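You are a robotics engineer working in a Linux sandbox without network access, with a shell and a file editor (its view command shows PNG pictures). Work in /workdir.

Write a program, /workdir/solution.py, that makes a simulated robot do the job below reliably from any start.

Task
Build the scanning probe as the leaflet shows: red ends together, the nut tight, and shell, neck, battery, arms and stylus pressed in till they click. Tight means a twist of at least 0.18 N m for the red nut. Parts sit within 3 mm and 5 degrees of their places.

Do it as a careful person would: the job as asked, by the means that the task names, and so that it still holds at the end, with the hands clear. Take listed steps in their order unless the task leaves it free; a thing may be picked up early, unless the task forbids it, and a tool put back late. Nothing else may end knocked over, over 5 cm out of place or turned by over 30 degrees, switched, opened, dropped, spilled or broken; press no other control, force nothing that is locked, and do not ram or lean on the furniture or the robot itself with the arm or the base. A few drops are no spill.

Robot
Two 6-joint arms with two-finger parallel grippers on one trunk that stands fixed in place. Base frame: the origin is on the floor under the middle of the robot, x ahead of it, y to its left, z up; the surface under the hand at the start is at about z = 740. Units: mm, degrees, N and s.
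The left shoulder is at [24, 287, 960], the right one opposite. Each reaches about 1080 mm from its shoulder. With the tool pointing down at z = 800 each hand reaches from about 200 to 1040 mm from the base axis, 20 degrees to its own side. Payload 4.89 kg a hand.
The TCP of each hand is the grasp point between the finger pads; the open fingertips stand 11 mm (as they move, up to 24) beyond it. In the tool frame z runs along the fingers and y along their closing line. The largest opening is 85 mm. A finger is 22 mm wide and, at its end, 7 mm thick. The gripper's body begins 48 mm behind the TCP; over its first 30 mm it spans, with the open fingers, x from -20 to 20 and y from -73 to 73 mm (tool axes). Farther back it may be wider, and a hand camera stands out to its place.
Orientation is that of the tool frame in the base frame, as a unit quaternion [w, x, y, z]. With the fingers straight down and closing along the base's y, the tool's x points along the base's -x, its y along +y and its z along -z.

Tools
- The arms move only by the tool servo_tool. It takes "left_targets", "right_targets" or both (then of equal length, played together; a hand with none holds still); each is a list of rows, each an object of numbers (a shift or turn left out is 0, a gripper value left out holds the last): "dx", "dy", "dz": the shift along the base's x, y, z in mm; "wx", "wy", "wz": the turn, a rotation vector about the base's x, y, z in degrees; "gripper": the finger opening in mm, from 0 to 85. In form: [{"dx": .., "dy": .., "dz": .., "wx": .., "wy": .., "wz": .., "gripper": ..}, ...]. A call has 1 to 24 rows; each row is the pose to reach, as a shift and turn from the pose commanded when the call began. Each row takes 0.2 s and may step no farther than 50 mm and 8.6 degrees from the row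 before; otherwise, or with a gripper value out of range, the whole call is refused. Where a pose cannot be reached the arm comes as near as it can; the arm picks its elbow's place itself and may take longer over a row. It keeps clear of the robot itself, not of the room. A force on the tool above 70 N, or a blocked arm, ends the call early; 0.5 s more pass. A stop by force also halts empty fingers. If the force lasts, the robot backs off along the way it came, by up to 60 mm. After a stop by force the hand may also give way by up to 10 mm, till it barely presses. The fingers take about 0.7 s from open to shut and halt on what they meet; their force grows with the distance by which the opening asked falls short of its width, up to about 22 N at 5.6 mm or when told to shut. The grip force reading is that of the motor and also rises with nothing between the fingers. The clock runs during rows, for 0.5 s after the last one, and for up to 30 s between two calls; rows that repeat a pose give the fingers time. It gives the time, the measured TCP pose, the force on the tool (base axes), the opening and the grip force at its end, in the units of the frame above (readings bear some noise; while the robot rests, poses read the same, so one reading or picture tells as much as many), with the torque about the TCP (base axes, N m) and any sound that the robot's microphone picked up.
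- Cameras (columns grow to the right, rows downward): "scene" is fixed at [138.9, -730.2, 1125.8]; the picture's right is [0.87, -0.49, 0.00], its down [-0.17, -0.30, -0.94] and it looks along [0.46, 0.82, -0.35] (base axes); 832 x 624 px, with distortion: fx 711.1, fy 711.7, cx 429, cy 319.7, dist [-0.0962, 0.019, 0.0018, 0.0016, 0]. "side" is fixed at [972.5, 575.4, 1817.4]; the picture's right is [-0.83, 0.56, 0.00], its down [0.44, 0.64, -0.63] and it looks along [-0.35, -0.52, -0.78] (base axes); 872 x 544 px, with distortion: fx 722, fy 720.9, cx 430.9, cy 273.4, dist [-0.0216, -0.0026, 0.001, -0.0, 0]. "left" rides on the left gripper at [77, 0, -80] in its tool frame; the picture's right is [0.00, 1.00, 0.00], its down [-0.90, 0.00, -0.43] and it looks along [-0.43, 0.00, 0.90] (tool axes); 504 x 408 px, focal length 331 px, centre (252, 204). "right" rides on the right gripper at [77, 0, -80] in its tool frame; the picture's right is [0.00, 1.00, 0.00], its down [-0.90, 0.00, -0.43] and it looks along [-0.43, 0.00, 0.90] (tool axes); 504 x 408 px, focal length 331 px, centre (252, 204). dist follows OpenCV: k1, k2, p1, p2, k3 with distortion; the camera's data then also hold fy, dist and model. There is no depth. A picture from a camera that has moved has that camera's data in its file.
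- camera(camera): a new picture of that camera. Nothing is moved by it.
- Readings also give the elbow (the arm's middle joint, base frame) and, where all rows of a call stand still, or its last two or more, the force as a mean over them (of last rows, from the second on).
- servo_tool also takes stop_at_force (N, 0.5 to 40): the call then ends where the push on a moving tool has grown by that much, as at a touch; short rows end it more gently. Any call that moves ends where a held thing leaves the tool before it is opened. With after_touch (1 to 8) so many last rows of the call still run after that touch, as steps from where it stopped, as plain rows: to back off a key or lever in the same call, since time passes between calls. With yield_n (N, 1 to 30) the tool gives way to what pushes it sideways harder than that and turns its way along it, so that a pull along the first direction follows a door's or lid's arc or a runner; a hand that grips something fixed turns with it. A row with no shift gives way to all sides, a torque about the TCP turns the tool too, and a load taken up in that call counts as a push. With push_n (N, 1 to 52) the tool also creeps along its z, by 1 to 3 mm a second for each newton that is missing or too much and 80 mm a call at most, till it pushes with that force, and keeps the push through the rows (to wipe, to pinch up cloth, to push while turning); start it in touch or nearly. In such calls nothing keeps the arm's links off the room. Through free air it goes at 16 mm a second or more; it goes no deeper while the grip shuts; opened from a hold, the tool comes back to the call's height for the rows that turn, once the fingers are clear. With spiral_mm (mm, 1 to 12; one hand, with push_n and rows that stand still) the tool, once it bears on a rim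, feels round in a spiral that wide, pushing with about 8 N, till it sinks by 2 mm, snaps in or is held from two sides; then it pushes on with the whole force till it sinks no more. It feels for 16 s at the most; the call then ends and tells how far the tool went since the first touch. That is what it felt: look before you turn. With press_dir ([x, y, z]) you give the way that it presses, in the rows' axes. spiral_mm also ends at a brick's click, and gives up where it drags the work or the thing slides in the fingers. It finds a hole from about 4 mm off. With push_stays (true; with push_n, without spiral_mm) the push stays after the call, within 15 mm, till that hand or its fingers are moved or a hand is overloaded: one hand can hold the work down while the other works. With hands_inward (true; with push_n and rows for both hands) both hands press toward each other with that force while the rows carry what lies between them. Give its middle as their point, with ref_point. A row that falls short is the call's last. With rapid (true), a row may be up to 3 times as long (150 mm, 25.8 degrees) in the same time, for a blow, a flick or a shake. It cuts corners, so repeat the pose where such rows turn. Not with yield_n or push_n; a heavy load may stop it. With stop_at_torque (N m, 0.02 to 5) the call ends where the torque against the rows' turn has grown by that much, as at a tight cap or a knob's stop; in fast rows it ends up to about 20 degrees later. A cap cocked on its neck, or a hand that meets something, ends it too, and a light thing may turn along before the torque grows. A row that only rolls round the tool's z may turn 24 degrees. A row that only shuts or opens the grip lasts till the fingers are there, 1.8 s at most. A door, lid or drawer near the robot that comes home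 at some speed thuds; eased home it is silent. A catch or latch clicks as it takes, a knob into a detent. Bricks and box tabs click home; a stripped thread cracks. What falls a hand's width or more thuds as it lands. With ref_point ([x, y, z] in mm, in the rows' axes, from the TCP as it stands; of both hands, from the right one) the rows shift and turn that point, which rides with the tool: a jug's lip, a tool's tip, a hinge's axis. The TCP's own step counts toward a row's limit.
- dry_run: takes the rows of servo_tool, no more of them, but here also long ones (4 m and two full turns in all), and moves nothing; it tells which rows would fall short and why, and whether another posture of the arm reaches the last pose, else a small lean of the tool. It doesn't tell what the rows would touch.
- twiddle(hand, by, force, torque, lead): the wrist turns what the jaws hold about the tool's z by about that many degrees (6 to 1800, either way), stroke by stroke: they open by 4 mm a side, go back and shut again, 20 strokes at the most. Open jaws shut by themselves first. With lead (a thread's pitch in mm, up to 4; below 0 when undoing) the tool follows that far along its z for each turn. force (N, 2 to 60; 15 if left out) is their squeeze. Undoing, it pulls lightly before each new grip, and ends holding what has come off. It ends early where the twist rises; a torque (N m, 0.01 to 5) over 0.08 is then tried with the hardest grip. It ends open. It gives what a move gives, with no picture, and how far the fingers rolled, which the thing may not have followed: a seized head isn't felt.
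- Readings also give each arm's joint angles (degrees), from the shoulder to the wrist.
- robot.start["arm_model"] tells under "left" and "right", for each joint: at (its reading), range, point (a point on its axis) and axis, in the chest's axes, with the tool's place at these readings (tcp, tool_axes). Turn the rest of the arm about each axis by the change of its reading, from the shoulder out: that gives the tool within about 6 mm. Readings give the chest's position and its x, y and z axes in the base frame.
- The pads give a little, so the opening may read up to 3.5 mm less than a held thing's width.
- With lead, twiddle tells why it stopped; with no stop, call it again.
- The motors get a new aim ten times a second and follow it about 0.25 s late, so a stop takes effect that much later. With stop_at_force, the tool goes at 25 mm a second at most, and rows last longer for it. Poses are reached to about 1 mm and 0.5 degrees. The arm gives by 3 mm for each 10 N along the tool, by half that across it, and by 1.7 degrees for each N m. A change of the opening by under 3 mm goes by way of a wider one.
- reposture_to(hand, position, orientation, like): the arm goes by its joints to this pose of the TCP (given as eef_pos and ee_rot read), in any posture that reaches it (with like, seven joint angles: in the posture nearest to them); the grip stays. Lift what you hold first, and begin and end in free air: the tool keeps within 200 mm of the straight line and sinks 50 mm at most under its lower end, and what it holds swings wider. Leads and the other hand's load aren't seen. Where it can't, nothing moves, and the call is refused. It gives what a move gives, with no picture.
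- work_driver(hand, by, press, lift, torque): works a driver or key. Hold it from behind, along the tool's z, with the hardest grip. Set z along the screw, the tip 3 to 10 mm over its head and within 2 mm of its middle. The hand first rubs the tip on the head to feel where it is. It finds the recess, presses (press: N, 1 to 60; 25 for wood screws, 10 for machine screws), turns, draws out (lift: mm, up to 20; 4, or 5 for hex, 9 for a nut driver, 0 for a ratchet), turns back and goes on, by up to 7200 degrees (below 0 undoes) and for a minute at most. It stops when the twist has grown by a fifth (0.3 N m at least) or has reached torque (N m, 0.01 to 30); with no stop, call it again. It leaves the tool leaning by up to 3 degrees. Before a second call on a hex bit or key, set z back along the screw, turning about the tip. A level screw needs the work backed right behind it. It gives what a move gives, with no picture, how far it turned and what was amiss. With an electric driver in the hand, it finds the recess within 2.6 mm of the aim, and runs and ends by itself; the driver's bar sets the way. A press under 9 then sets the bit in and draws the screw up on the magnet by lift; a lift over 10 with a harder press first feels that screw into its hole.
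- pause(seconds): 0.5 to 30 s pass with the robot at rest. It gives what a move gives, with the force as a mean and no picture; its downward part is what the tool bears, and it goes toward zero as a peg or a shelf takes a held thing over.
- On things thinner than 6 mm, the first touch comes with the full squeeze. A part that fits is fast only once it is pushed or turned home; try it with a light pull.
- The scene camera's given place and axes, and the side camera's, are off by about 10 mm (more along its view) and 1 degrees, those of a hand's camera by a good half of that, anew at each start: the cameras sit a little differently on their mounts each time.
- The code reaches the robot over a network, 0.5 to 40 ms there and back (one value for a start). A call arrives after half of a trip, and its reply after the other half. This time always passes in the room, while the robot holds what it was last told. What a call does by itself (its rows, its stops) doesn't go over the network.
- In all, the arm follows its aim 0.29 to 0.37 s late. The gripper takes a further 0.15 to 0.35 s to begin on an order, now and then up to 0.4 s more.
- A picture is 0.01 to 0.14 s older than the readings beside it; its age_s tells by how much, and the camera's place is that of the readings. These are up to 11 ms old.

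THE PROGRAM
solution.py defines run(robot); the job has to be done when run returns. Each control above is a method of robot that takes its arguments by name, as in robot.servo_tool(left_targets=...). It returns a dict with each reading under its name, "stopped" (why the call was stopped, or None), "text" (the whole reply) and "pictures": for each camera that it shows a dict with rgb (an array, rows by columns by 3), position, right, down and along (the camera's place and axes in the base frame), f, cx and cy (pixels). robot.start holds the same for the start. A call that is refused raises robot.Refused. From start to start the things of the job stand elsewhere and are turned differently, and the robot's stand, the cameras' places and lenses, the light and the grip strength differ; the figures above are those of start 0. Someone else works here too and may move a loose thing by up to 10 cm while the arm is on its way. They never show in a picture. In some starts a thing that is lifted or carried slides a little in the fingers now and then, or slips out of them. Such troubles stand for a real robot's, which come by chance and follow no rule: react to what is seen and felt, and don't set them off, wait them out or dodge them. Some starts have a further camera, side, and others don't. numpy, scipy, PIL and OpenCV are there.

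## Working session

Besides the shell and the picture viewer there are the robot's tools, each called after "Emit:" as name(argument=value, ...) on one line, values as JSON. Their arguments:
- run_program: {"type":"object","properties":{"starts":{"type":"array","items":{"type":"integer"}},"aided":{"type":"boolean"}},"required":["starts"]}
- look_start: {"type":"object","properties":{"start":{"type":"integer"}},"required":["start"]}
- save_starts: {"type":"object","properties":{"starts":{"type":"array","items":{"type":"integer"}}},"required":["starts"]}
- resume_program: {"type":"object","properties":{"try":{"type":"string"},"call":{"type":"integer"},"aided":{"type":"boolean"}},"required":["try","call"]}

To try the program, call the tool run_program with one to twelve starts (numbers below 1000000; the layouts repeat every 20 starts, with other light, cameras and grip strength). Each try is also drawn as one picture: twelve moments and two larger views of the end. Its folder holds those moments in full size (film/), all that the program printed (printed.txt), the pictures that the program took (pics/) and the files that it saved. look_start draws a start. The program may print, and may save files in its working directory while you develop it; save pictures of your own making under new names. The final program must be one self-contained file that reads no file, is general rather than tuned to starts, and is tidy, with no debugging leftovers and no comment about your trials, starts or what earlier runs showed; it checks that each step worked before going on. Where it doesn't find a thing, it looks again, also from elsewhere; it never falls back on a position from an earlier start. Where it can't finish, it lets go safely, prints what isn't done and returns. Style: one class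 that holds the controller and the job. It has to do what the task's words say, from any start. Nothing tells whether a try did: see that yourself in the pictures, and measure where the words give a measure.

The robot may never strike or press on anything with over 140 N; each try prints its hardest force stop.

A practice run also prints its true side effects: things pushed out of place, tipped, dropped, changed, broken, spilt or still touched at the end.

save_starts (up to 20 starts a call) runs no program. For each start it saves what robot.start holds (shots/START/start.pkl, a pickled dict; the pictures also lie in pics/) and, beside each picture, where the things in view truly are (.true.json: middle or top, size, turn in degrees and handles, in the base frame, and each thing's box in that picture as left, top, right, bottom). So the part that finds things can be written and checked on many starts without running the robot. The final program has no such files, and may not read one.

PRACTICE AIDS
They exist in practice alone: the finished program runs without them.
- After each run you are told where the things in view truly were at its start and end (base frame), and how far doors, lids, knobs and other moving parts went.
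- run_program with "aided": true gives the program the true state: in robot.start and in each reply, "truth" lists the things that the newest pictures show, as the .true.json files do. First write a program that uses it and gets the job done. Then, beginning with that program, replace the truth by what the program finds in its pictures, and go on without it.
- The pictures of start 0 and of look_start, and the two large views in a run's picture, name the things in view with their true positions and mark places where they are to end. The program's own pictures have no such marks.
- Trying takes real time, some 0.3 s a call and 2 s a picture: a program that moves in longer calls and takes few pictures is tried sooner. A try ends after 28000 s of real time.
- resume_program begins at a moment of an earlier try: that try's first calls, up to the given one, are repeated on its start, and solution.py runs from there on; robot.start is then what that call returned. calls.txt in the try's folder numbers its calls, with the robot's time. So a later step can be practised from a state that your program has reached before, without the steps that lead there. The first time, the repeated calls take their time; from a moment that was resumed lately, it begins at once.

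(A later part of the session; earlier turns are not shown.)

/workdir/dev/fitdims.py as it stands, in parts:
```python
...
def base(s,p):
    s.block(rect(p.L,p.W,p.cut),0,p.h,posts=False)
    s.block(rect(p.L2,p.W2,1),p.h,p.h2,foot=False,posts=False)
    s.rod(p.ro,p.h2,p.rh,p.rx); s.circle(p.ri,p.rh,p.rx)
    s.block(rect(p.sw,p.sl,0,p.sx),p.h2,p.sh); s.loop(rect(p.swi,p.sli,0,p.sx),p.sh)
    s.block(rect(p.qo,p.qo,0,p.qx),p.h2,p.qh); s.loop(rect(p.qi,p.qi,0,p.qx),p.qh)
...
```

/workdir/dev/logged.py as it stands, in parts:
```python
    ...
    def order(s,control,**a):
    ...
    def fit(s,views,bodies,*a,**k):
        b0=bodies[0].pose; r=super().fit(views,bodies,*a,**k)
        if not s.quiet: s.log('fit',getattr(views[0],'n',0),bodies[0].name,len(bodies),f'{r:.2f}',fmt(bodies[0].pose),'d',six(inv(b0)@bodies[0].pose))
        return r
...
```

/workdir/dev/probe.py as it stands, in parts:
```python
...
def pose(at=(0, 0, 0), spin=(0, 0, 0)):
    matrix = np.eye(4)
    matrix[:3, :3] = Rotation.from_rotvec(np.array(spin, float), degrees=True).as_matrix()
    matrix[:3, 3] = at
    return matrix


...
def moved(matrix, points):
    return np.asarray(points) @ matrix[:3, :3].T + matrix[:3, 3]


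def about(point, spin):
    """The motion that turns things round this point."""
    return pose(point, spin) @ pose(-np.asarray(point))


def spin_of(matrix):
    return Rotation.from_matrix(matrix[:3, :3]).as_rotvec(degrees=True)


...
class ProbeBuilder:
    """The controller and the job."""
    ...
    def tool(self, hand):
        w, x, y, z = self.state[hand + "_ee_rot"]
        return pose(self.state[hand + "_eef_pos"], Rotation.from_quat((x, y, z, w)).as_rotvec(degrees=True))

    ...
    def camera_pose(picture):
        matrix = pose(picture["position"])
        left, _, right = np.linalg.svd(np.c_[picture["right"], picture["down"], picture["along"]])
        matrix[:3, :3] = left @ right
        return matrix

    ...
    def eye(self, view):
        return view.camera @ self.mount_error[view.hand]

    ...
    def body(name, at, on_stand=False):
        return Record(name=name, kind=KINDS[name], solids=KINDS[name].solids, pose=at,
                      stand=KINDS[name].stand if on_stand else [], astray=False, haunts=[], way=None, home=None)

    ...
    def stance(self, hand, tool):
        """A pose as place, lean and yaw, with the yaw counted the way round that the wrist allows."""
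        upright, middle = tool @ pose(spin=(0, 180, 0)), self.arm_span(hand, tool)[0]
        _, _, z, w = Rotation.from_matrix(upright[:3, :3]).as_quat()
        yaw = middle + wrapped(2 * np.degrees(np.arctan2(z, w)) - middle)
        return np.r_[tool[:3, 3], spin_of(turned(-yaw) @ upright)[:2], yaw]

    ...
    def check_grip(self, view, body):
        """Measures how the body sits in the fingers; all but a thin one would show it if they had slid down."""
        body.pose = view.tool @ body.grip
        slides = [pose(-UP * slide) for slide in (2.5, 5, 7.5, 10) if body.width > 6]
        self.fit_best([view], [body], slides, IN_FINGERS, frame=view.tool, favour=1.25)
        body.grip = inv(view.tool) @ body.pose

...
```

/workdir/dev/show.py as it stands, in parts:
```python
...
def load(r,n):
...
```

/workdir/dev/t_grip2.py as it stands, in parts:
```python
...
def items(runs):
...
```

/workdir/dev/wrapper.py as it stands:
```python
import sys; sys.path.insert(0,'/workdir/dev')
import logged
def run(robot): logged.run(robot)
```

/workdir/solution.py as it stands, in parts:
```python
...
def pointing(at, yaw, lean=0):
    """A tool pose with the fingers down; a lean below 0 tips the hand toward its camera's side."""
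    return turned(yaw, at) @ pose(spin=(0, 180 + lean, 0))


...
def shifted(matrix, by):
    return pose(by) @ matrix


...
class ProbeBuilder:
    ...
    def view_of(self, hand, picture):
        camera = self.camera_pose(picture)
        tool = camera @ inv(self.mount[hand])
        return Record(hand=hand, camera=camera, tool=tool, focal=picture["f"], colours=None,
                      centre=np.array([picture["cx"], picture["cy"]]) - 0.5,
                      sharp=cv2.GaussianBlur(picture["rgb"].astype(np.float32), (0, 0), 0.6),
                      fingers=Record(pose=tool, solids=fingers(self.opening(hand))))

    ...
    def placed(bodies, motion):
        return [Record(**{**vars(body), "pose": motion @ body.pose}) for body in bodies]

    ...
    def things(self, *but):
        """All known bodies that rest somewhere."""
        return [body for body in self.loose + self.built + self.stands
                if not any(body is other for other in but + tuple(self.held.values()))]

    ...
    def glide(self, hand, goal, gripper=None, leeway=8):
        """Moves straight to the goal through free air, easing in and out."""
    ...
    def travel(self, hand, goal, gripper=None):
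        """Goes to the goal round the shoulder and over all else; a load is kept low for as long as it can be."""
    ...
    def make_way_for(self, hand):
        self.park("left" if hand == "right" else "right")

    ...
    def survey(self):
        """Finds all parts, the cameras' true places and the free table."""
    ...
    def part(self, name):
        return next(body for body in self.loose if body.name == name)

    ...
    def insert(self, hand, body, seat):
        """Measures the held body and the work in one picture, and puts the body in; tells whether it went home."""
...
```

```bash
cd /workdir/dev; awk '$1+0>=202 && $1+0<=254' ../runs/017_start143/log.txt | sed 's/  */ /g' | cut -c1-150 | sed 's/gNone//; s/T \[[^]]*\]//' ; awk '$1+0>=283 && $1+0<=310' ../runs/017_start143/log.txt | sed 's/  */ /g' | cut -c1-150| sed 's/gNone//; s/T \[[^]]*\]//'
```

```text
 202.0 . l [490.7 15.7 819.5] [ 0.1 0.1 -90.6] n4  err [ 0.7 -0.2 -0.1] 0.1 F [ 0.3 0.3 -1.2]  w 29.8 
 202.0 > insert left camera
 203.4 . l [490.7 15.7 819.6] [ 0.1 0.1 -90.6] n4  err [ 0.7 -0.2 -0. ] 0.1 F [ 0.4 -0.4 -0.2]  w 29.8 
 203.4 > find_work left
 203.4 TRUTH camera module [491. 15. 798.] 89.0 tilt 0
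 203.4 LOOK 24 left
 203.4 > check_grip camera
 203.4 fit 24 camera 1 0.83 [489.6 15.1 782.9] y-90.6 d [-0.3 0.1 0.1] [-0. 0.2 0. ]
 203.4 fit 24 base 3 0.81 [490.1 58.7 740. ] y-90.7 d [-0.2 0.1 -0. ] [-0. -0. -0.1]
 203.4 > feel_in left 7
 205.4 . l [489.2 15.5 807.2] [ 0.1 -0.4 -90.6] n6  err [-0.7 -0.4 -0.3] 0.3 F [ 0.2 -0.1 -0.9]  w 29.8 force=6.0
 207.3 . l [490.5 16.9 803.1] [ 0.2 -0.4 -90.6] n6  err [0.6 1. 2.1] 0.3 F [-0.5 2.1 2.8]  w 29.8 force=6.0
 208.7 . l [491.4 17. 807.5] [ 0.1 -0.4 -90.6] n4  err [ 0.5 1.1 -0. ] 0.3 F [ 0.2 -0.1 -0.6]  w 29.8 force=6.0
 210.6 . l [490.7 16.1 803.6] [ 0.2 -0.3 -90.6] n6  err [-0.2 0.2 2.6] 0.2 F [-0.4 2.4 3.9]  w 29.8 force=6.0
 212.0 . l [489.4 16. 807.8] [ 0.1 -0.4 -90.6] n4  err [-1. 0.9 0.3] 0.3 F [ 0. 0. -0.6]  w 29.8 force=6.0
 213.6 . l [489.9 16. 804.2] [ 0.2 -0.3 -90.6] n6  err [-0.5 0.9 3.2] 0.2 F [ 0.2 1.6 -0.5]  w 29.8 force=6.0 stopped in row
 214.8 . l [489.8 14.8 807.5] [ 0.1 -0.4 -90.6] n3  err [ 0.4 -0.3 -0. ] 0.3 F [-0.3 -0.2 -0.4]  w 29.8 force=6.0
 216.3 . l [490.2 14.8 805.1] [ 0.2 -0.4 -90.6] n6  err [ 0.8 -0.3 4.1] 0.3 F [0.2 0.1 0.1]  w 29.8 force=6.0 stopped in row
 217.5 . l [488.7 15.6 806.9] [ 0.1 -0.4 -90.6] n3  err [-0.2 -0.3 -0.6] 0.3 F [ 0.1 0.1 -0.4]  w 29.8 force=6.0
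 219.1 . l [489.4 15.9 803.8] [ 0.2 -0.3 -90.6] n6  err [ 0.5 -0. 2.8] 0.2 F [ 0.1 0.7 -0.1]  w 29.8 force=6.0 stopped in ro
 220.3 . l [489.7 17. 807.9] [ 0.1 -0.4 -90.6] n3  err [0.3 0.2 0.4] 0.3 F [-0.2 -0.1 -0.3]  w 29.8 force=6.0
 222.0 . l [490. 16.6 803.5] [ 0.2 -0.3 -90.6] n6  err [ 0.6 -0.2 2.5] 0.2 F [1. 1.8 3.3]  w 29.8 force=6.0 stopped in row 6 
 223.5 . l [489.9 16.6 807.8] [ 0.1 -0.4 -90.6] n4  err [-0.5 -0.2 0.3] 0.3 F [ 0.2 0.1 -0.9]  w 29.8 force=6.0
 225.3 . l [490.7 16.8 803.3] [ 0.2 -0.3 -90.6] n6  err [0.3 0. 2.3] 0.2 F [-0.7 2.4 3.4]  w 29.8 force=6.0
 226.8 . l [491.6 15.7 807.6] [ 0.1 -0.4 -90.6] n4  err [-0.3 -0.2 0.1] 0.3 F [ 0.2 0. -0.6]  w 29.8 force=6.0
 228.3 . l [491.9 16.1 803.7] [ 0.1 -0.4 -90.6] n6  err [-0. 0.2 2.7] 0.3 F [-0.7 0.2 -0.8]  w 29.8 force=6.0 stopped in ro
 229.7 . l [492. 15. 808.4] [ 0.1 -0.4 -90.6] n4  err [0.6 0.4 0.9] 0.3 F [-0.2 -0.1 -0.9]  w 29.8 force=6.0
 231.3 . l [491.1 16.3 803.8] [ 0.2 -0.4 -90.6] n6  err [-0.3 1.7 2.8] 0.3 F [-0.7 0.8 0.4]  w 29.8 force=6.0 stopped in row
 232.7 . l [489.6 13.4 806.3] [ 0.1 -0.4 -90.6] n4  err [-0.6 -0.6 -1.2] 0.3 F [-0.1 0.1 -0.2]  w 29.8 force=6.0
 234.2 . l [489.7 14.1 805.1] [ 0.2 -0.5 -90.6] n6  err [-0.5 0.1 4.1] 0.4 F [-0.1 0.2 0. ]  w 29.8 force=6.0 stopped in row
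 235.4 . l [489.4 14.9 807.4] [ 0.2 0. -90.6] n3  err [ 0.5 0.7 -0.1] 0.2 F [-0.1 0.4 -0.7]  w 29.8 force=6.0
 236.8 . l [489.6 15.8 804.2] [ 0.2 0. -90.6] n6  err [0.7 1.6 3.2] 0.2 F [-0.2 1. 0.5]  w 29.8 force=6.0 stopped in row 5 (
 238.1 . l [488.8 14.4 807.9] [ 0.2 0. -90.6] n3  err [ 0.8 -0.9 0.4] 0.2 F [ 0. 0.1 -0.5]  w 29.8 force=6.0
 239.7 . l [487.6 14.5 805.1] [ 0.2 0. -90.6] n6  err [-0.4 -0.8 4.1] 0.2 F [ 0.8 -0.3 0.4]  w 29.8 force=6.0 stopped in row 
 240.9 . l [487.4 16.3 807.1] [ 0.2 0. -90.6] n3  err [-0.6 -0.3 -0.4] 0.2 F [-0.3 0.1 -0.6]  w 29.8 force=6.0
 242.4 . l [488.9 16.5 804.5] [ 0.4 -0.1 -90.6] n6  err [ 0.9 -0.1 3.5] 0.4 F [0.8 0. 0.4]  w 29.8 force=6.0 stopped in row 
 243.7 . l [487.8 17. 807.2] [ -0.2 -0.1 -90.6] n3  err [-1.1 -0.7 -0.3] 0.3 F [-0.3 0.3 -0.4]  w 29.8 force=6.0
 244.9 . l [488.4 17.2 805.1] [ -0.2 -0.1 -90.6] n6  err [-0.5 -0.5 4.1] 0.3 F [ 1.1 -0.2 0.3]  w 29.8 force=6.0 stopped in 
 246.1 . l [491.2 18.7 807.1] [ 0.3 0. -90.6] n3  err [ 0.9 0.8 -0.4] 0.3 F [-0. -0.3 -0.3]  w 29.8 force=6.0
 248.0 . l [490.8 17.4 801.6] [ 0.3 0. -90.6] n6  err [ 0.5 -0.5 0.6] 0.3 F [ 0.1 -0.7 -0.4]  w 29.8 force=6.0
 248.0 > press left
 249.6 . l [490.6 17.7 797.2] [ 0.3 -0.2 -90.6] n5  err [ 0.3 -0.1 1.1] 0.3 F [ 0.1 -2.3 1.1]  w 29.8 force=5.2 stopped in r
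 250.6 . l [490.6 17.7 797.2] [ 0.3 -0.2 -90.6] n2  err [-0. 0.4 -0.5] 0.0 F [-0.5 0.2 0.3]  w 29.8 
 250.6 < press -0.35
 250.6 < insert True
 252.5 . l [490.7 17.7 797.3] [ 0.3 -0.2 -90.6] n1 g41.8 err [ 0.1 0.4 -0.4] 0.0 F [ 0.2 0. -0. ]  w 42.0 
 283.3 . l [559.7 57.2 842.3] [ 0.2 0.3 -90.8] n4  err [-0.4 0.1 -0.1] 0.2 F [-0.1 0.4 -1.9]  w 56.0 
 283.3 > find_work left
 283.3 TRUTH scanner shell [560. 50. 834.] -91.0 tilt 0
 283.3 LOOK 27 left
 283.3 > check_grip shell
 283.3 fit 27 shell 1 0.52 [558.5 57.7 808.2] y-90.8 d [-0.2 0.9 -0.3] [-0.1 0.6 -0.1]
 283.3 fit 27 base 4 0.58 [489.7 58.7 740. ] y-91.0 d [-0.4 0. -0. ] [ 0. -0. -0.3]
 285.2 . l [489.9 57.2 836.7] [ 0. -0.3 -91.1] n5  err [-0.1 -0.3 1. ] 0.2 F [ 0. -0.4 -0.6]  w 56.0 
 285.2 > feel_in left 5.3
 288.3 . l [489.7 58.5 796.9] [ 0. -0.8 -90.6] n12  err [-0.2 1. -1.1] 0.4 F [ 0.1 -0.1 -1.6]  w 56.0 force=6.0
 290.1 . l [490.1 58.1 792.7] [ 0.2 -0.3 -90.8] n6  err [0.2 0.6 1.2] 0.2 F [0.6 2.4 1.7]  w 56.0 force=6.0
 291.6 . l [491.4 57.3 796.7] [ 0. -0.8 -90.6] n4  err [ 0.5 -0.2 -1.3] 0.4 F [-0.4 0.1 -1. ]  w 56.0 force=6.0
 293.7 . l [491. 57.9 792.4] [ 0.2 0.1 -90.6] n6  err [0.1 0.4 0.9] 0.7 F [1. 3.2 3.3]  w 56.0 force=6.0 stopped in row 6 (le
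 295.1 . l [490.5 55.6 798.5] [ -0.2 -0.6 -91.1] n4  err [ 0.1 -1. 0.5] 0.3 F [-0.1 0.1 -1.3]  w 56.0 force=6.0
 296.7 . l [491.1 55.6 794.4] [ -0. 0.2 -91. ] n6  err [ 0.7 -1. 2.9] 0.6 F [ 0.8 -2. 5.9]  w 56.0 force=6.0 stopped in row 
 298.2 . l [488.6 57. 798.2] [ 0.2 -0.8 -91.1] n4  err [-0.8 0.3 0.2] 0.4 F [-0.2 -0.1 -1.2]  w 56.0 force=6.0
 300.2 . l [489.3 57.2 793. ] [ 0.3 0. -90.8] n6  err [-0.1 0.5 1.5] 0.6 F [-0.6 2.7 2.9]  w 56.0 force=6.0 stopped in row 6
 301.6 . l [489.4 57.2 797.8] [ -0.2 -0.5 -90.8] n4  err [ 0.5 -0.3 -0.2] 0.2 F [ 0.1 -0.2 -1.1]  w 56.0 force=6.0
 303.4 . l [489.5 57.5 793.2] [ 0.2 -0.1 -90.6] n6  err [ 0.6 -0. 1.7] 0.5 F [0.8 0.7 3.7]  w 56.0 force=6.0
 304.9 . l [490.3 57.7 797.8] [ -0.2 -0.5 -90.8] n4  err [ 0.8 -0.7 -0.2] 0.2 F [-0.1 0. -1.2]  w 56.0 force=6.0
 306.7 . l [490.9 58.4 791.8] [ -0.1 -0.4 -90.6] n6  err [1.4 0. 0.3] 0.3 F [ 0.3 1.9 -0.3]  w 56.0 force=6.0
 306.7 > press left 1
 308.2 . l [490.8 58.2 790.2] [ 0.1 -0.4 -90.6] n4  err [ 1.3 -0.4 2.1] 0.3 F [1.9 1.4 3. ]  w 56.0 force=6.1
 308.9 . l [490.4 58.2 789.7] [ -0. 0.2 -90.9] n3  err [ 0.6 -0.6 1.6] 0.6 F [ 0.7 0.6 -0.4]  w 56.0 force=3.0 heard: snap s
 309.9 . l [490.4 58.4 789.9] [ 0. -0.2 -90.9] n2  err [-0.2 0.1 -0.1] 0.3 F [ 0.3 -2.6 0.5]  w 56.0 
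 309.9 < press 0.0
 309.9 < insert True
```

```bash
cd /workdir/dev; cat > t_g.py <<'EOF'
from show import *
np.set_printoptions(precision=2,suppress=True,linewidth=200)
b,v=load('017_start143',24); h='left'; body=b.held[h]
print('tool',b.tool(h)[:3,3],'view.tool',v.tool[:3,3], b.stance(h,b.tool(h)), b.stance(h,v.tool))
print('grip0',inv(body.grip)[:3,3],spin_of(inv(body.grip)@pose(spin=(0,180,0))))
b.check_grip(v,body); print('grip1',inv(body.grip)[:3,3],spin_of(inv(body.grip)@pose(spin=(0,180,0))),body.pose[:3,3],spin_of(body.pose))
print([ (o.name,o.pose[:3,3]) for o in b.built])
b2,v2=load('017_start143',25); print([(o.name,(inv(b2.built[0].pose)@o.pose)[:3,3]) for o in b2.built])
EOF
OMP_NUM_THREADS=1 python3 t_g.py; awk '$1+0>=181 && $1+0<=202' ../runs/017_start143/log.txt | sed 's/  */ /g' | cut -c1-150 | sed 's/gNone//; s/T \[[^]]*\]//'
```

```text
tool [490.7  15.7 819.6] view.tool [489.78  14.34 819.26] [490.7   15.7  819.6    0.08   0.08 -90.65] [489.78  14.34 819.26   0.2    0.1  -90.6 ]
grip0 [ 0.62  0.   36.4 ] [0.   0.04 0.  ]
 181.4 . l [488.7 57.8 864.1] [ 0.3 0.1 -0.5] n5  err [-2.2 -0.6 0.4] 0.3 F [0.2 0. 0.7]  w 16.0 
 181.4 > sits left board 3.5
 181.4 > find_work left
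 181.4 TRUTH circuit board [491. 59. 777.] -91.0 tilt 0
 181.4 LOOK 22 left
 181.4 fit 22 base 3 0.78 [490.4 58.6 740. ] y-90.5 d [0.2 0.3 0. ] [0. 0. 0.]
 181.4 > proud board
 181.4 fit 22 board 1 0.79 [490.2 58.3 761.1] y-89.8 d [-0.2 -0.2 -0.1] [ 0.2 -0.1 0.8]
 181.4 < proud -0.11
 181.4 < sits True
 181.4 > mend 
 181.4 > install camera
 181.4 > pick_up camera
 181.4 plan camera left 33.7 [762.9 207.9 740. ] y-19.3 [490. 16.5 761.2] y-90.5
 184.6 . l [764.3 208.4 823.7] [ 0.1 0.1 -19.2] n11 g85 err [ 1.4 0.5 -0.1] 0.2 F [0. 1.2 0.3]  w 84.8 
 186.1 . l [763.5 206.8 810.8] [ 0.1 0. -19.7] n4 g85 err [ 0.6 -1.1 0.4] 0.4 F [ 0.4 -0.2 0.2]  w 84.8 
 186.1 LOOK 23 left
 186.1 refind 23 camera 0.88 [762.8 207.7 740. ] y-18.1 d [-0. -0.2 -0. ] [ 0. -0. 1.3]
 186.1 > take left camera
 187.6 . l [763.5 207.5 796.8] [ 0.1 0. -18.1] n4 g44 err [ 0.7 -0.2 -0.6] 0.1 F [0.6 0.4 0. ]  w 44.1 
 189.7 . l [763.2 207.3 776.2] [ 0.1 0. -18.1] n7  err [ 0.4 -0.4 1. ] 0.1 F [-0.1 0. 0.1]  w 44.1 force=8.0
 191.5 . l [763.3 207.3 776.4] [ 0.2 0. -18.1] n1 g0 err [ 0.5 -0.4 1.2] 0.2 F [-0.2 0.2 0.2]  w 29.8 
 193.2 . l [762.2 207.5 791.6] [ 0.1 0. -18.1] n5  err [-0.6 -0.2 1.4] 0.1 F [ 0.3 -0. -0.6]  w 29.8 force=15.0
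 193.2 < take True
 194.6 . l [762.5 206.5 819.6] [ 0.1 0. -18.1] n4  err [-0.3 -1.2 1. ] 0.1 F [-0.3 -0.7 -0.4]  w 29.8 
 197.3 . l [562. 68.2 818.4] [ -0.1 -0.1 -71.2] n10  err [-0.7 1.2 -0.2] 0.1 F [ 0. -0.1 -0.3]  w 29.8 
 198.7 . l [561.8 66.1 850. ] [ 0.1 -0.1 -71.2] n4  err [-0.7 -1.2 0.4] 0.1 F [ 0.6 -0.4 -0.1]  w 29.8 
 200.5 . l [491.3 16.1 849.7] [ -0.3 -0. -90.6] n6  err [1.3 0.2 0.1] 0.3 F [-0.1 -0.6 -0.6]  w 29.8 
 202.0 . l [490.7 15.7 819.5] [ 0.1 0.1 -90.6] n4  err [ 0.7 -0.2 -0.1] 0.1 F [ 0.3 0.3 -1.2]  w 29.8 
 202.0 > insert left cameraTraceback (most recent call last):
  File "/workdir/dev/t_g.py", line 6, in <module>
    b.check_grip(v,body); print('grip1',inv(body.grip)[:3,3],spin_of(inv(body.grip)@pose(spin=(0,180,0))),body.pose[:3,3],spin_of(body.pose))
    ~~~~~~~~~~~~^^^^^^^^
  File "/workdir/dev/probe.py", line 1080, in check_grip
    slides = [pose(-UP * slide) for slide in (2.5, 5, 7.5, 10) if body.width > 6]
                                                                  ^^^^^^^^^^
AttributeError: 'Record' object has no attribute 'width'
```

```bash
cd /workdir/dev; cat > t_g.py <<'EOF'
from show import *
import glob
np.set_printoptions(precision=2,suppress=True,linewidth=200)
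for r in ('017_start142','017_start143','017_start144','017_start145','017_start5008'):
  out={'left':[],'right':[]}
  for f in sorted(glob.glob(f'/workdir/runs/{r}/v*.pkl')):
    d=pickle.load(open(f,'rb')); h=d['hand']; s=d['state']; w,x,y,z=s[h+'_ee_rot']
    tool=pose(s[h+'_eef_pos'],Rotation.from_quat((x,y,z,w)).as_rotvec(degrees=True))
    vt=ProbeBuilder.camera_pose(d['picture'])@inv(d['mount'][h]); e=inv(tool)@vt
    out[h].append(np.r_[e[:3,3],spin_of(e),vt[:3,3]-tool[:3,3]])
  for h,o in out.items():
    o=np.array(o); print(r,h,len(o),'mean',o.mean(0),'sd',o.std(0))
print(np.array(out['left'])[:25]); print({k:v for k,v in d['picture'].items() if k!='rgb'})
EOF
OMP_NUM_THREADS=1 python3 t_g.py
```

```text
017_start142 left 44 mean [ 0.29  0.18 -0.06  0.01 -0.05 -0.05  0.32  0.14  0.06] sd [0.41 0.42 0.13 0.06 0.06 0.05 0.36 0.45 0.14]
017_start142 right 25 mean [-0.09  0.24 -0.39 -0.05 -0.08  0.07 -0.12 -0.23  0.36] sd [0.24 0.28 0.26 0.07 0.06 0.04 0.34 0.25 0.21]
017_start143 left 43 mean [-0.44 -0.24  0.21 -0.04  0.   -0.05 -0.42 -0.29 -0.21] sd [0.54 0.59 0.18 0.06 0.05 0.05 0.51 0.62 0.17]
017_start143 right 27 mean [-0.27 -0.07  0.08 -0.02  0.05 -0.06  0.03  0.42  0.1 ] sd [0.38 0.25 0.28 0.05 0.07 0.04 0.22 0.32 0.17]
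017_start144 left 33 mean [-0.15 -0.26 -0.1  -0.03 -0.01 -0.06 -0.4  -0.01  0.12] sd [0.39 0.41 0.18 0.05 0.04 0.05 0.38 0.31 0.17]
017_start144 right 48 mean [-0.07 -0.2   0.13 -0.03  0.03 -0.04  0.18  0.13 -0.09] sd [0.2  0.21 0.18 0.05 0.04 0.04 0.23 0.23 0.14]
017_start145 left 48 mean [ 0.1   0.42  0.14 -0.01  0.07 -0.02  0.35 -0.16 -0.14] sd [0.43 0.5  0.19 0.08 0.08 0.04 0.55 0.41 0.19]
017_start145 right 28 mean [ 0.05  0.37 -0.22  0.06  0.02 -0.06 -0.34 -0.08  0.22] sd [0.18 0.33 0.15 0.08 0.06 0.05 0.33 0.23 0.13]
017_start5008 left 69 mean [ 0.09  0.37  0.21  0.04 -0.02  0.01  0.22 -0.29 -0.18] sd [0.51 0.43 0.2  0.07 0.06 0.04 0.53 0.46 0.17]
017_start5008 right 49 mean [-0.3   0.05  0.11 -0.03 -0.    0.02 -0.25 -0.06 -0.02] sd [0.33 0.35 0.17 0.07 0.06 0.05 0.34 0.35 0.25]
[[ 0.42 -0.07  0.41  0.   -0.01  0.   -0.51 -0.07 -0.29]
 [ 0.3   0.14  0.19 -0.04  0.01  0.05 -0.34  0.14 -0.11]
 [ 0.14  0.18  0.1   0.   -0.04  0.02 -0.16  0.18 -0.07]
 [ 0.33 -0.03 -0.09  0.02  0.04  0.   -0.3  -0.03  0.17]
 [ 0.65  0.22  0.17  0.04 -0.01  0.03 -0.56 -0.39 -0.17]
 [ 0.05  0.21  0.31  0.01  0.02 -0.04  0.05  0.21 -0.31]
 [-0.24  1.18  0.35  0.08  0.05  0.03  1.06 -0.57 -0.35]
 [-0.18  0.13  0.52 -0.05 -0.02  0.08  0.22  0.03 -0.52]
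 [-0.46  0.69 -0.16  0.1   0.03  0.01  0.69 -0.46  0.17]
 [ 0.23  0.11  0.33 -0.08  0.06  0.01 -0.23  0.11 -0.34]
 [ 0.14 -0.12  0.25  0.04 -0.04  0.04 -0.14 -0.12 -0.25]
 [ 0.07 -0.03  0.11 -0.02 -0.    0.09 -0.07 -0.03 -0.11]
 [-0.01 -0.37  0.28  0.02  0.02  0.02  0.01 -0.37 -0.28]
 [ 0.45 -0.04  0.27  0.13  0.08 -0.01 -0.5  -0.04 -0.15]
 [ 0.89  0.41 -0.02 -0.03 -0.17  0.01 -0.15 -0.96  0.03]
 [-0.07  0.41  0.49  0.04  0.03 -0.09  0.17  0.38 -0.49]
 [ 0.14  1.45  0.32  0.17 -0.01 -0.05  1.15 -0.9  -0.32]
 [-0.19  0.02  0.26  0.01  0.    0.06  0.26  0.12 -0.15]
 [-0.57  0.08  0.26  0.    0.01 -0.06  0.53 -0.22 -0.26]
 [ 0.13  0.24  0.09 -0.    0.1  -0.02 -0.13  0.24 -0.08]
 [ 0.07  0.13  0.29  0.03  0.   -0.07 -0.07  0.13 -0.29]
 [-0.02 -0.14  0.05 -0.01 -0.04  0.07 -0.   -0.14 -0.05]
 [-0.22  0.87  0.48  0.13  0.06  0.03  0.87 -0.22 -0.48]
 [-0.14  0.96  0.39  0.1   0.02 -0.    0.96 -0.14 -0.39]
 [ 0.38 -0.17  0.16 -0.04 -0.06  0.07 -0.25 -0.34 -0.16]]
{'position': array([ 684.7, -186.7,  862.6]), 'right': array([-1.  , -0.03, -0.01]), 'down': array([-0.02,  0.41,  0.91]), 'along': array([-0.02,  0.91, -0.41]), 'f': 330.9, 'cx': 252.0, 'cy': 204.0, 'age_s': 0.072}
```

```bash
cd /workdir/runs/018_start146; ls; sed -n 1,12p calls.txt | cut -c1-250; ls pics | head -5; cat pics/$(ls pics | grep json | sed -n 7p); cat /workdir/dev/t_noise.py | head -40
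```

```text
calls.txt
film
film.png
pics
printed.txt
solution.py
1 3.2 s servo_tool
2 5.5 s servo_tool
3 5.5 s camera
4 8.0 s servo_tool
5 8.0 s camera
6 10.6 s servo_tool
7 10.6 s camera
8 13.1 s servo_tool
9 13.1 s camera
10 16.3 s servo_tool
11 18.4 s servo_tool
12 18.4 s camera
000_left.json
000_left.png
000_right.json
000_right.png
000_scene.json
{"position": [644.1, 109.4, 1146.8], "right": [0.001, 1.0, 0.002], "down": [0.9801, -0.0014, 0.1986], "along": [0.1986, 0.0018, -0.9801], "f": 330.9, "cx": 252.0, "cy": 204.0, "age_s": 0.049}import re,sys,numpy as np
np.set_printoptions(precision=2,suppress=True,linewidth=200)
for f in sys.argv[1:]:
  for h in 'lr':
    E=[];T=[];S=[]
    for l in open(f):
        m=re.search(r'\. '+h+r'  \[([^\]]*)\] \[([^\]]*)\] n(\d+) g(\S+) err \[([^\]]*)\]',l)
        if m: E.append(np.array(m[5].split(),float)); T.append(l[:6]); S.append(int(m[3]))
    E=np.array(E); C=np.cumsum(E,0)
    d=E[[i for i in range(len(E)) if S[i]==2 and np.abs(E[i]).max()<2]]
    print(f,h,len(E),'sd of 2-row trims',d.std(0))
    if h=='l': 
        for t,s,e,c in list(zip(T,S,E,C))[:60]: print(t,s,e,c)
```

```bash
cd /workdir; cat > dev/exp3.py <<'EOF'
import sys; sys.path.insert(0,'/workdir/dev')
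import logged,pickle,numpy as np
def job(b,P):
    b.survey(); base=b.part('base'); rng=np.random.default_rng(1); out=[]
    for hand in ('left','right'):
        b.make_way_for(hand)
        home=P.pointing((*base.pose[:2,3],830),0)
        b.travel(hand,home,85)
        for i in range(14):
            b.glide(hand,P.shifted(home,np.r_[rng.uniform(-60,60,2),rng.uniform(10,50)]))
            aim=P.shifted(home,rng.uniform(-3,3,3)); b.glide(hand,aim); row=dict(hand=hand,aim=aim)
            if i%2: b.glide(hand,aim)
            for k in range(2):
                row[f'read{k}']=b.tool(hand)
                r=b.robot.camera(camera=hand); v=b.view_of(hand,r['pictures'][hand]); row[f'cam{k}']=v.tool
                if i==0: print(hand,k,[x for x in r if x!='truth'])
                if hand+'_eef_pos' in r: row[f'camread{k}']=np.array(r[hand+'_eef_pos'])
                c=b.placed([base],P.pose()); s=b.fit([v],c,P.ON_TABLE,others=b.things(base)); row[f'fit{k}']=c[0].pose; row[f's{k}']=s
                if k==0: b.order('pause',seconds=1.0)
            out.append(row)
    pickle.dump(out,open('exp3.pkl','wb'))
def run(robot): logged.run(robot,job)
EOF
cp dev/exp3.py solution.py
```

```text
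(no output)
```

Emit:
run_program(starts=[147,149], aided=true)

```text
start 147: the program ran to its end; ended at 253 s after 188 calls; force stops 0; side effects: none; picture: runs/019_start147/film.png
truly, at the start (base frame, mm): scanner base middle [472.0, -132.0, 755.0], turned 50.0 degrees; laser module middle [610.0, -139.0, 755.0], turned 93.0 degrees; camera module middle [469.0, 192.0, 755.0], turned 68.0 degrees; circuit board middle [540.0, 152.0, 759.0], turned -90.0 degrees; target hub middle [444.0, -342.0, 751.0], turned 75.0 degrees; scanner shell middle [600.0, 24.0, 765.0], turned 84.0 degrees; scanner neck middle [690.0, 61.0, 790.0], turned 54.0 degrees; grey battery middle [728.0, -17.0, 753.0], turned -170.0 degrees; red nut middle [741.0, -127.0, 748.0], turned -20.0 degrees; probe stylus middle [534.0, -386.0, 764.0], turned -90.0 degrees; target arm middle [652.0, -204.0, 763.0], turned -90.0 degrees; target arm middle [652.0, -254.0, 763.0], turned -90.0 degrees; target arm middle [652.0, -306.0, 763.0], turned -90.0 degrees; target arm middle [652.0, -356.0, 763.0], turned -90.0 degrees; battery carton middle [830.0, 330.0, 770.0], turned -84.0 degrees; scanner leaflet middle [895.0, -37.0, 873.0], turned -88.0 degrees
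truly, at the end (base frame, mm): scanner base middle [472.0, -132.0, 755.0], turned 50.0 degrees; laser module middle [610.0, -139.0, 755.0], turned 93.0 degrees; camera module middle [469.0, 192.0, 755.0], turned 68.0 degrees; circuit board middle [540.0, 152.0, 759.0], turned -90.0 degrees; target hub middle [444.0, -342.0, 751.0], turned 75.0 degrees; scanner shell middle [600.0, 24.0, 765.0], turned 84.0 degrees; scanner neck middle [690.0, 61.0, 790.0], turned 54.0 degrees; grey battery middle [728.0, -17.0, 753.0], turned -170.0 degrees; red nut middle [741.0, -127.0, 748.0], turned -20.0 degrees; probe stylus middle [534.0, -386.0, 764.0], turned -90.0 degrees; target arm middle [652.0, -204.0, 763.0], turned -90.0 degrees; target arm middle [652.0, -254.0, 763.0], turned -90.0 degrees; target arm middle [652.0, -306.0, 763.0], turned -90.0 degrees; target arm middle [652.0, -356.0, 763.0], turned -90.0 degrees; scanner leaflet middle [895.0, -37.0, 873.0], turned -88.0 degrees
left 0 ['stopped', 'text', 'taken', 'pictures']
left 1 ['stopped', 'text', 'taken', 'pictures']
right 0 ['stopped', 'text', 'taken', 'pictures']
right 1 ['stopped', 'text', 'taken', 'pictures']
t 253.2 real 283 built 0 {} twist 0.0

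start 149: the program ran to its end; ended at 255 s after 188 calls; force stops 0; side effects: none; picture: runs/019_start149/film.png
truly, at the start (base frame, mm): scanner base middle [481.0, -55.0, 755.0], turned -5.0 degrees; laser module middle [664.0, 131.0, 755.0], turned -142.0 degrees; camera module middle [553.0, 196.0, 755.0], turned 121.0 degrees; circuit board middle [490.0, 202.0, 759.0], turned -90.0 degrees; target hub middle [432.0, -202.0, 751.0], turned -3.0 degrees; scanner shell middle [347.0, 71.0, 765.0], turned 96.0 degrees; scanner neck middle [690.0, 8.0, 790.0], turned -172.0 degrees; grey battery middle [558.0, 40.0, 753.0], turned 36.0 degrees; red nut middle [693.0, -358.0, 748.0], turned -31.0 degrees; probe stylus middle [484.0, -336.0, 764.0], turned -90.0 degrees; target arm middle [602.0, -154.0, 763.0], turned -90.0 degrees; target arm middle [602.0, -204.0, 763.0], turned -90.0 degrees; target arm middle [602.0, -256.0, 763.0], turned -90.0 degrees; target arm middle [602.0, -306.0, 763.0], turned -90.0 degrees; module carton middle [800.0, -470.0, 770.0], turned -95.0 degrees; scanner leaflet middle [849.0, -98.0, 873.0], turned -90.0 degrees
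truly, at the end (base frame, mm): scanner base middle [481.0, -55.0, 755.0], turned -5.0 degrees; laser module middle [664.0, 131.0, 755.0], turned -142.0 degrees; camera module middle [553.0, 196.0, 755.0], turned 121.0 degrees; circuit board middle [490.0, 202.0, 759.0], turned -90.0 degrees; target hub middle [432.0, -202.0, 751.0], turned -3.0 degrees; scanner shell middle [347.0, 71.0, 765.0], turned 96.0 degrees; scanner neck middle [690.0, 8.0, 790.0], turned -172.0 degrees; grey battery middle [558.0, 40.0, 753.0], turned 36.0 degrees; red nut middle [693.0, -358.0, 748.0], turned -31.0 degrees; probe stylus middle [484.0, -336.0, 764.0], turned -90.0 degrees; target arm middle [602.0, -154.0, 763.0], turned -90.0 degrees; target arm middle [602.0, -204.0, 763.0], turned -90.0 degrees; target arm middle [602.0, -256.0, 763.0], turned -90.0 degrees; target arm middle [602.0, -306.0, 763.0], turned -90.0 degrees; scanner leaflet middle [849.0, -98.0, 873.0], turned -90.0 degrees; battery carton middle [780.0, 380.0, 770.0], turned -84.0 degrees
left 0 ['stopped', 'text', 'taken', 'pictures']
left 1 ['stopped', 'text', 'taken', 'pictures']
right 0 ['stopped', 'text', 'taken', 'pictures']
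right 1 ['stopped', 'text', 'taken', 'pictures']
t 254.9 real 295 built 0 {} twist 0.0
```

```bash
cd /workdir/dev; cp wrapper.py ../solution.py; cat > t_e3.py <<'EOF'
import pickle,numpy as np,sys
np.set_printoptions(precision=2,suppress=True,linewidth=200)
for r in ('019_start147','019_start149'):
  O=pickle.load(open(f'/workdir/runs/{r}/exp3.pkl','rb'))
  for h in ('left','right'):
    R=[o for o in O if o['hand']==h]; p=lambda k:np.array([o[k][:2,3] for o in R])
    # true tool = cam - (fit - mean fit)
    t0=p('cam0')-(p('fit0')-p('fit0').mean(0)); t1=p('cam1')-(p('fit1')-p('fit1').mean(0))
    sd=lambda a:a.std(0)
    print(r,h,'true0-: aim',sd(t0-p('aim')),'read0',sd(t0-p('read0')),'cam0',sd(t0-p('cam0')),'| true1-: aim',sd(t1-p('aim')),'read0',sd(t1-p('read0')),'read1',sd(t1-p('read1')),'cam1',sd(t1-p('cam1')),'true0',sd(t1-t0))
    if h=='left' and '147' in r:
      print(np.c_[p('read0')-p('aim'),p('cam0')-p('aim'),t0-p('aim'),p('read1')-p('aim'),p('cam1')-p('aim'),t1-p('aim')])
EOF
python3 t_e3.py
```

```text
019_start147 left true0-: aim [0.43 0.39] read0 [0.13 0.09] cam0 [0.1  0.09] | true1-: aim [0.43 0.38] read0 [0.11 0.11] read1 [0.11 0.12] cam1 [0.08 0.1 ] true0 [0.09 0.07]
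[[-0.67  0.12 -0.7  -0.11 -0.84 -0.26 -0.57  0.22 -0.59 -0.04 -0.64 -0.11]
 [ 0.35 -0.03  0.28 -0.21  0.26 -0.25  0.35 -0.03  0.38 -0.21  0.33 -0.28]
 [-0.   -0.22 -0.29 -0.3  -0.32 -0.42 -0.   -0.12 -0.19 -0.21 -0.21 -0.35]
 [ 0.54 -0.22  0.43 -0.53  0.46 -0.4   0.54 -0.22  0.43 -0.54  0.44 -0.41]
 [ 0.46  0.02  0.57 -0.2   0.38 -0.09  0.56  0.12  0.64 -0.1   0.44  0.08]
 [ 0.26 -0.49  0.33 -0.76  0.27 -0.84  0.26 -0.49  0.33 -0.75  0.33 -0.85]
 [-0.95  0.14 -1.11 -0.04 -0.98 -0.07 -1.05  0.14 -1.19 -0.05 -1.09 -0.07]
 [-0.24  0.12 -0.25 -0.18 -0.24 -0.23 -0.24  0.12 -0.25 -0.19 -0.21 -0.26]
 [-0.3  -0.56 -0.28 -0.92 -0.17 -0.91 -0.4  -0.46 -0.27 -0.83 -0.23 -0.82]
 [-0.05  0.83  0.29  0.63  0.19  0.65 -0.05  0.83  0.19  0.63  0.12  0.59]
 [ 0.2  -0.13  0.02 -0.37  0.14 -0.32  0.1  -0.23 -0.08 -0.43 -0.02 -0.39]
 [ 0.14  0.28  0.01  0.3   0.06  0.24  0.14  0.18  0.01  0.29  0.08  0.23]
 [-0.33  0.45 -0.32  0.03 -0.29  0.17 -0.33  0.45 -0.25  0.04 -0.28  0.18]
 [ 0.45 -0.32  0.36 -0.58  0.42 -0.5   0.45 -0.32  0.27 -0.58  0.37 -0.49]]
019_start147 right true0-: aim [0.39 0.36] read0 [0.1  0.13] cam0 [0.12 0.06] | true1-: aim [0.35 0.37] read0 [0.08 0.12] read1 [0.09 0.13] cam1 [0.11 0.07] true0 [0.08 0.08]
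019_start149 left true0-: aim [0.46 0.32] read0 [0.11 0.11] cam0 [0.09 0.11] | true1-: aim [0.47 0.3 ] read0 [0.13 0.14] read1 [0.11 0.12] cam1 [0.11 0.11] true0 [0.06 0.06]
019_start149 right true0-: aim [0.58 0.45] read0 [0.09 0.14] cam0 [0.11 0.15] | true1-: aim [0.57 0.47] read0 [0.06 0.15] read1 [0.11 0.12] cam1 [0.12 0.14] true0 [0.07 0.03]
```

```bash
cd /workdir/dev; cat > t_g2.py <<'EOF'
from show import *
import glob
np.set_printoptions(precision=2,suppress=True,linewidth=200)
def jac(st,h,q,tcp):
    m=st['arm_model'][h]; T=np.eye(4); cols=[]; c=np.array(st['chest position'],float)
    for j,qq in zip(m['joints'],q):
        p=moved(T,np.array(j['point'],float))+c; a=T[:3,:3]@np.array(j['axis'],float)
        cols.append(np.r_[np.radians(np.cross(a,tcp-p)),a]); T=T@about(j['point'],np.array(j['axis'])*(qq-j['at']))
    return np.array(cols).T
for r in ('017_start142','017_start143','017_start145','017_start5008'):
  st=pickle.load(open(f'/workdir/runs/{r}/start.pkl','rb'))
  if r.endswith('142'): print(st['arm_model']['left'], [k for k in st])
  out={'left':[],'right':[]}
  for f in sorted(glob.glob(f'/workdir/runs/{r}/v*.pkl')):
    d=pickle.load(open(f,'rb')); h=d['hand']; s=d['state']; w,x,y,z=s[h+'_ee_rot']
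    tool=pose(s[h+'_eef_pos'],Rotation.from_quat((x,y,z,w)).as_rotvec(degrees=True))
    vt=ProbeBuilder.camera_pose(d['picture'])@inv(d['mount'][h])
    out[h].append((np.r_[vt[:3,3]-tool[:3,3],spin_of(vt@inv(tool))],np.array(s[h+'_joint angles']),tool,int(f[-7:-4])))
  if r.endswith('143'):
    for e,q,t,n in out['left']: print(n,e,q.round(0))
EOF
OMP_NUM_THREADS=1 python3 t_g2.py
```

```text
{'at': [2.72, 15.3, 0.0, 94.66, 109.95, 90.0, 2.7], 'range': [[-170.0, 170.0], [-95.0, 112.0], [0.0, 0.0], [2.0, 164.0], [-66.0, 273.0], [-170.0, 170.0], [-175.0, 175.0]], 'point': [[60.0, 420.0, 0.0], [53.4, 282.2, 0.0], [53.4, 282.2, 0.0], [171.7, 407.7, 409.9], [539.7, 390.2, 276.2], [533.7, 263.3, 276.2], [633.6, 258.6, 176.1]], 'axis': [[0.0, 0.0, -1.0], [0.0475, 0.9989, 0.0], [0.0, 0.0, 0.0], [0.0475, 0.9989, 0.0], [-0.0475, -0.9989, 0.0], [0.9989, -0.0475, 0.0], [0.0001, 0.0, 1.0]], 'slides': [False, False, False, False, False, False, False], 'tcp': [633.5, 258.5, 34.1], 'tool_axes': [[-1.0, 0.0004, 0.0001], [0.0004, 1.0, 0.0], [-0.0001, 0.0, -1.0]]} ['stopped', 'text', 'time', 'left_eef_pos', 'left_ee_rot', 'left_ft_force', 'left_ft_torque', 'left_width', 'left_gripper_force', 'left_joint angles', 'left_elbow', 'right_eef_pos', 'right_ee_rot', 'right_ft_force', 'right_ft_torque', 'right_width', 'right_gripper_force', 'right_joint angles', 'right_elbow', 'chest position', 'chest axes', 'truth', 'pictures', 'arm_model']
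1 [-0.34  0.24 -0.33  0.05  0.02  0.01] [ -6.  -2.   0. 103.  88.  91.  -5.]
2 [-0.37 -0.27 -0.13  0.03 -0.01  0.1 ] [-4. 28.  0. 65. 80. 91. -4.]
3 [-0.2  -0.26 -0.54  0.04 -0.   -0.  ] [14. 38.  0. 50. 74. 87. 14.]
4 [-0.46  0.19 -0.62 -0.01  0.09  0.03] [19. 10.  0. 91. 87. 86. 19.]
12 [-0.48  1.11 -0.34 -0.09  0.06  0.01] [ 13.  32.   0.  88. 120.  90.  80.]
13 [-0.04 -0.48 -0.2   0.   -0.03 -0.01] [ 13.  32.   0.  87. 120.  90.   0.]
14 [-1.08 -0.88 -0.13  0.02 -0.17  0.05] [ 13.  32.   0.  87. 119.  90. -80.]
17 [ 0.07 -0.1  -0.13  0.05  0.02  0.08] [ 13.  62.   0.  45. 106.  90.  13.]
18 [-0.06 -0.26  0.02 -0.08 -0.02  0.09] [ 22.  22.   0. 117. 138.  90.  -8.]
19 [-0.35 -0.64 -0.51 -0.03 -0.01  0.1 ] [ 22.  18.   0. 114. 130.  90.  -8.]
20 [ 0.14  0.07 -0.05  0.07 -0.04  0.13] [ -6.  32.   0. 100. 132.  90.  -6.]
21 [-0.1  -0.18 -0.08  0.04 -0.02 -0.04] [ 26.  24.   0. 112. 136.  90.  26.]
22 [ 0.05 -0.07  0.06 -0.01 -0.01 -0.02] [ 26.  20.   0. 110. 130.  90.  26.]
23 [-0.15 -0.65 -0.12  0.04 -0.02  0.06] [  6.  44.   0.  79. 123.  90. -13.]
24 [-0.92 -1.36 -0.34  0.02 -0.12  0.05] [ 30.  28.   0. 107. 135.  90. -60.]
25 [-0.98 -1.09 -0.22 -0.04 -0.08  0.1 ] [ 30.  23.   0. 106. 129.  90. -61.]
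26 [-0.76  0.74 -0.27 -0.13  0.01  0.04] [ -6.  47.   0.  70. 117.  90.  92.]
27 [-1.12 -1.04 -0.43 -0.01 -0.17  0.07] [ 24.  28.   0. 102. 130.  90. -67.]
28 [-1.2  -1.13 -0.19 -0.03 -0.11  0.04] [ 26.  21.   0. 111. 132.  90. -65.]
29 [-0.08 -0.23 -0.19  0.05 -0.07  0.08] [ 5. 60.  0. 38. 98. 90. -7.]
30 [ 0.24 -0.59 -0.52  0.03 -0.04  0.11] [  5.  60.   0.  38.  98.  90. -10.]
31 [ 0.2  -0.14 -0.18  0.01 -0.05  0.12] [ 23.  13.   0. 111. 124.  90.  22.]
32 [ 0.03 -0.04 -0.16 -0.07 -0.    0.06] [ 23.  10.   0. 107. 117.  90.  22.]
33 [-0.02  0.19 -0.14 -0.1  -0.    0.06] [ 11.  22.   0. 118. 141.  90.  35.]
34 [-0.87  0.88 -0.5  -0.1  -0.02  0.11] [ 30.  23.   0. 107. 130.  90. 118.]
35 [-0.89  0.69 -0.22 -0.06  0.08  0.09] [ 30.  20.   0. 104. 124.  90. 119.]
36 [-0.21 -0.71 -0.26 -0.01 -0.1  -0.02] [ 13.  39.   0.  90. 129.  90. -36.]
37 [ 0.17 -0.31 -0.31  0.08  0.01  0.  ] [ 23.  11.   0. 108. 119.  90.  22.]
38 [-0.11 -0.17 -0.24 -0.01  0.07  0.09] [ 23.  10.   0. 108. 119.  90.  22.]
39 [-0.16 -0.7   0.09 -0.01 -0.02 -0.  ] [ 15.  51.   0.  68. 119.  90. -15.]
40 [-0.23  0.63 -0.09 -0.04  0.01  0.1 ] [ 23.  11.   0. 108. 119.  90.  52.]
41 [-0.09  0.03 -0.28  0.01  0.04  0.09] [ 23.   8.   0. 104. 112.  90.  52.]
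43 [ 0.08  0.3  -0.16 -0.01 -0.05  0.08] [ 23.   9.   0. 104. 113.  90.  44.]
44 [-0.69  0.7  -0.29 -0.07  0.09  0.02] [ 31.  24.   0. 105. 128.  90. 120.]
45 [-0.03  0.08 -0.33  0.06 -0.02  0.05] [ 28.  15.   0. 117. 132.  90.  28.]
46 [-0.98 -0.94 -0.16 -0.03 -0.18  0.03] [ 23.  15.   0. 103. 117.  90. -67.]
50 [ 0.27 -0.11 -0.14  0.01 -0.01  0.05] [ 29.  15.   0. 117. 132.  90.  29.]
51 [-0.9  -1.19 -0.09 -0.03 -0.02  0.05] [ 21.  16.   0. 116. 131.  90. -69.]
52 [-1.1  -1.19  0.09 -0.05 -0.07  0.13] [ 27.  14.   0. 104. 118.  90. -62.]
56 [-0.96 -1.08 -0.02  0.01 -0.07 -0.02] [ 21.  16.   0. 116. 132.  90. -69.]
57 [-2.03 -0.32 -0.27 -0.11 -0.12  0.01] [  24.   23.    0.  104.  128.   90. -156.]
58 [-0.7  -0.89 -0.08 -0.   -0.08 -0.09] [ 26.   8.   0. 111. 119.  90. -63.]
64 [-0.83 -1.1   0.06 -0.07 -0.07  0.11] [ 21.   9.   0. 110. 119.  90. -67.]
```

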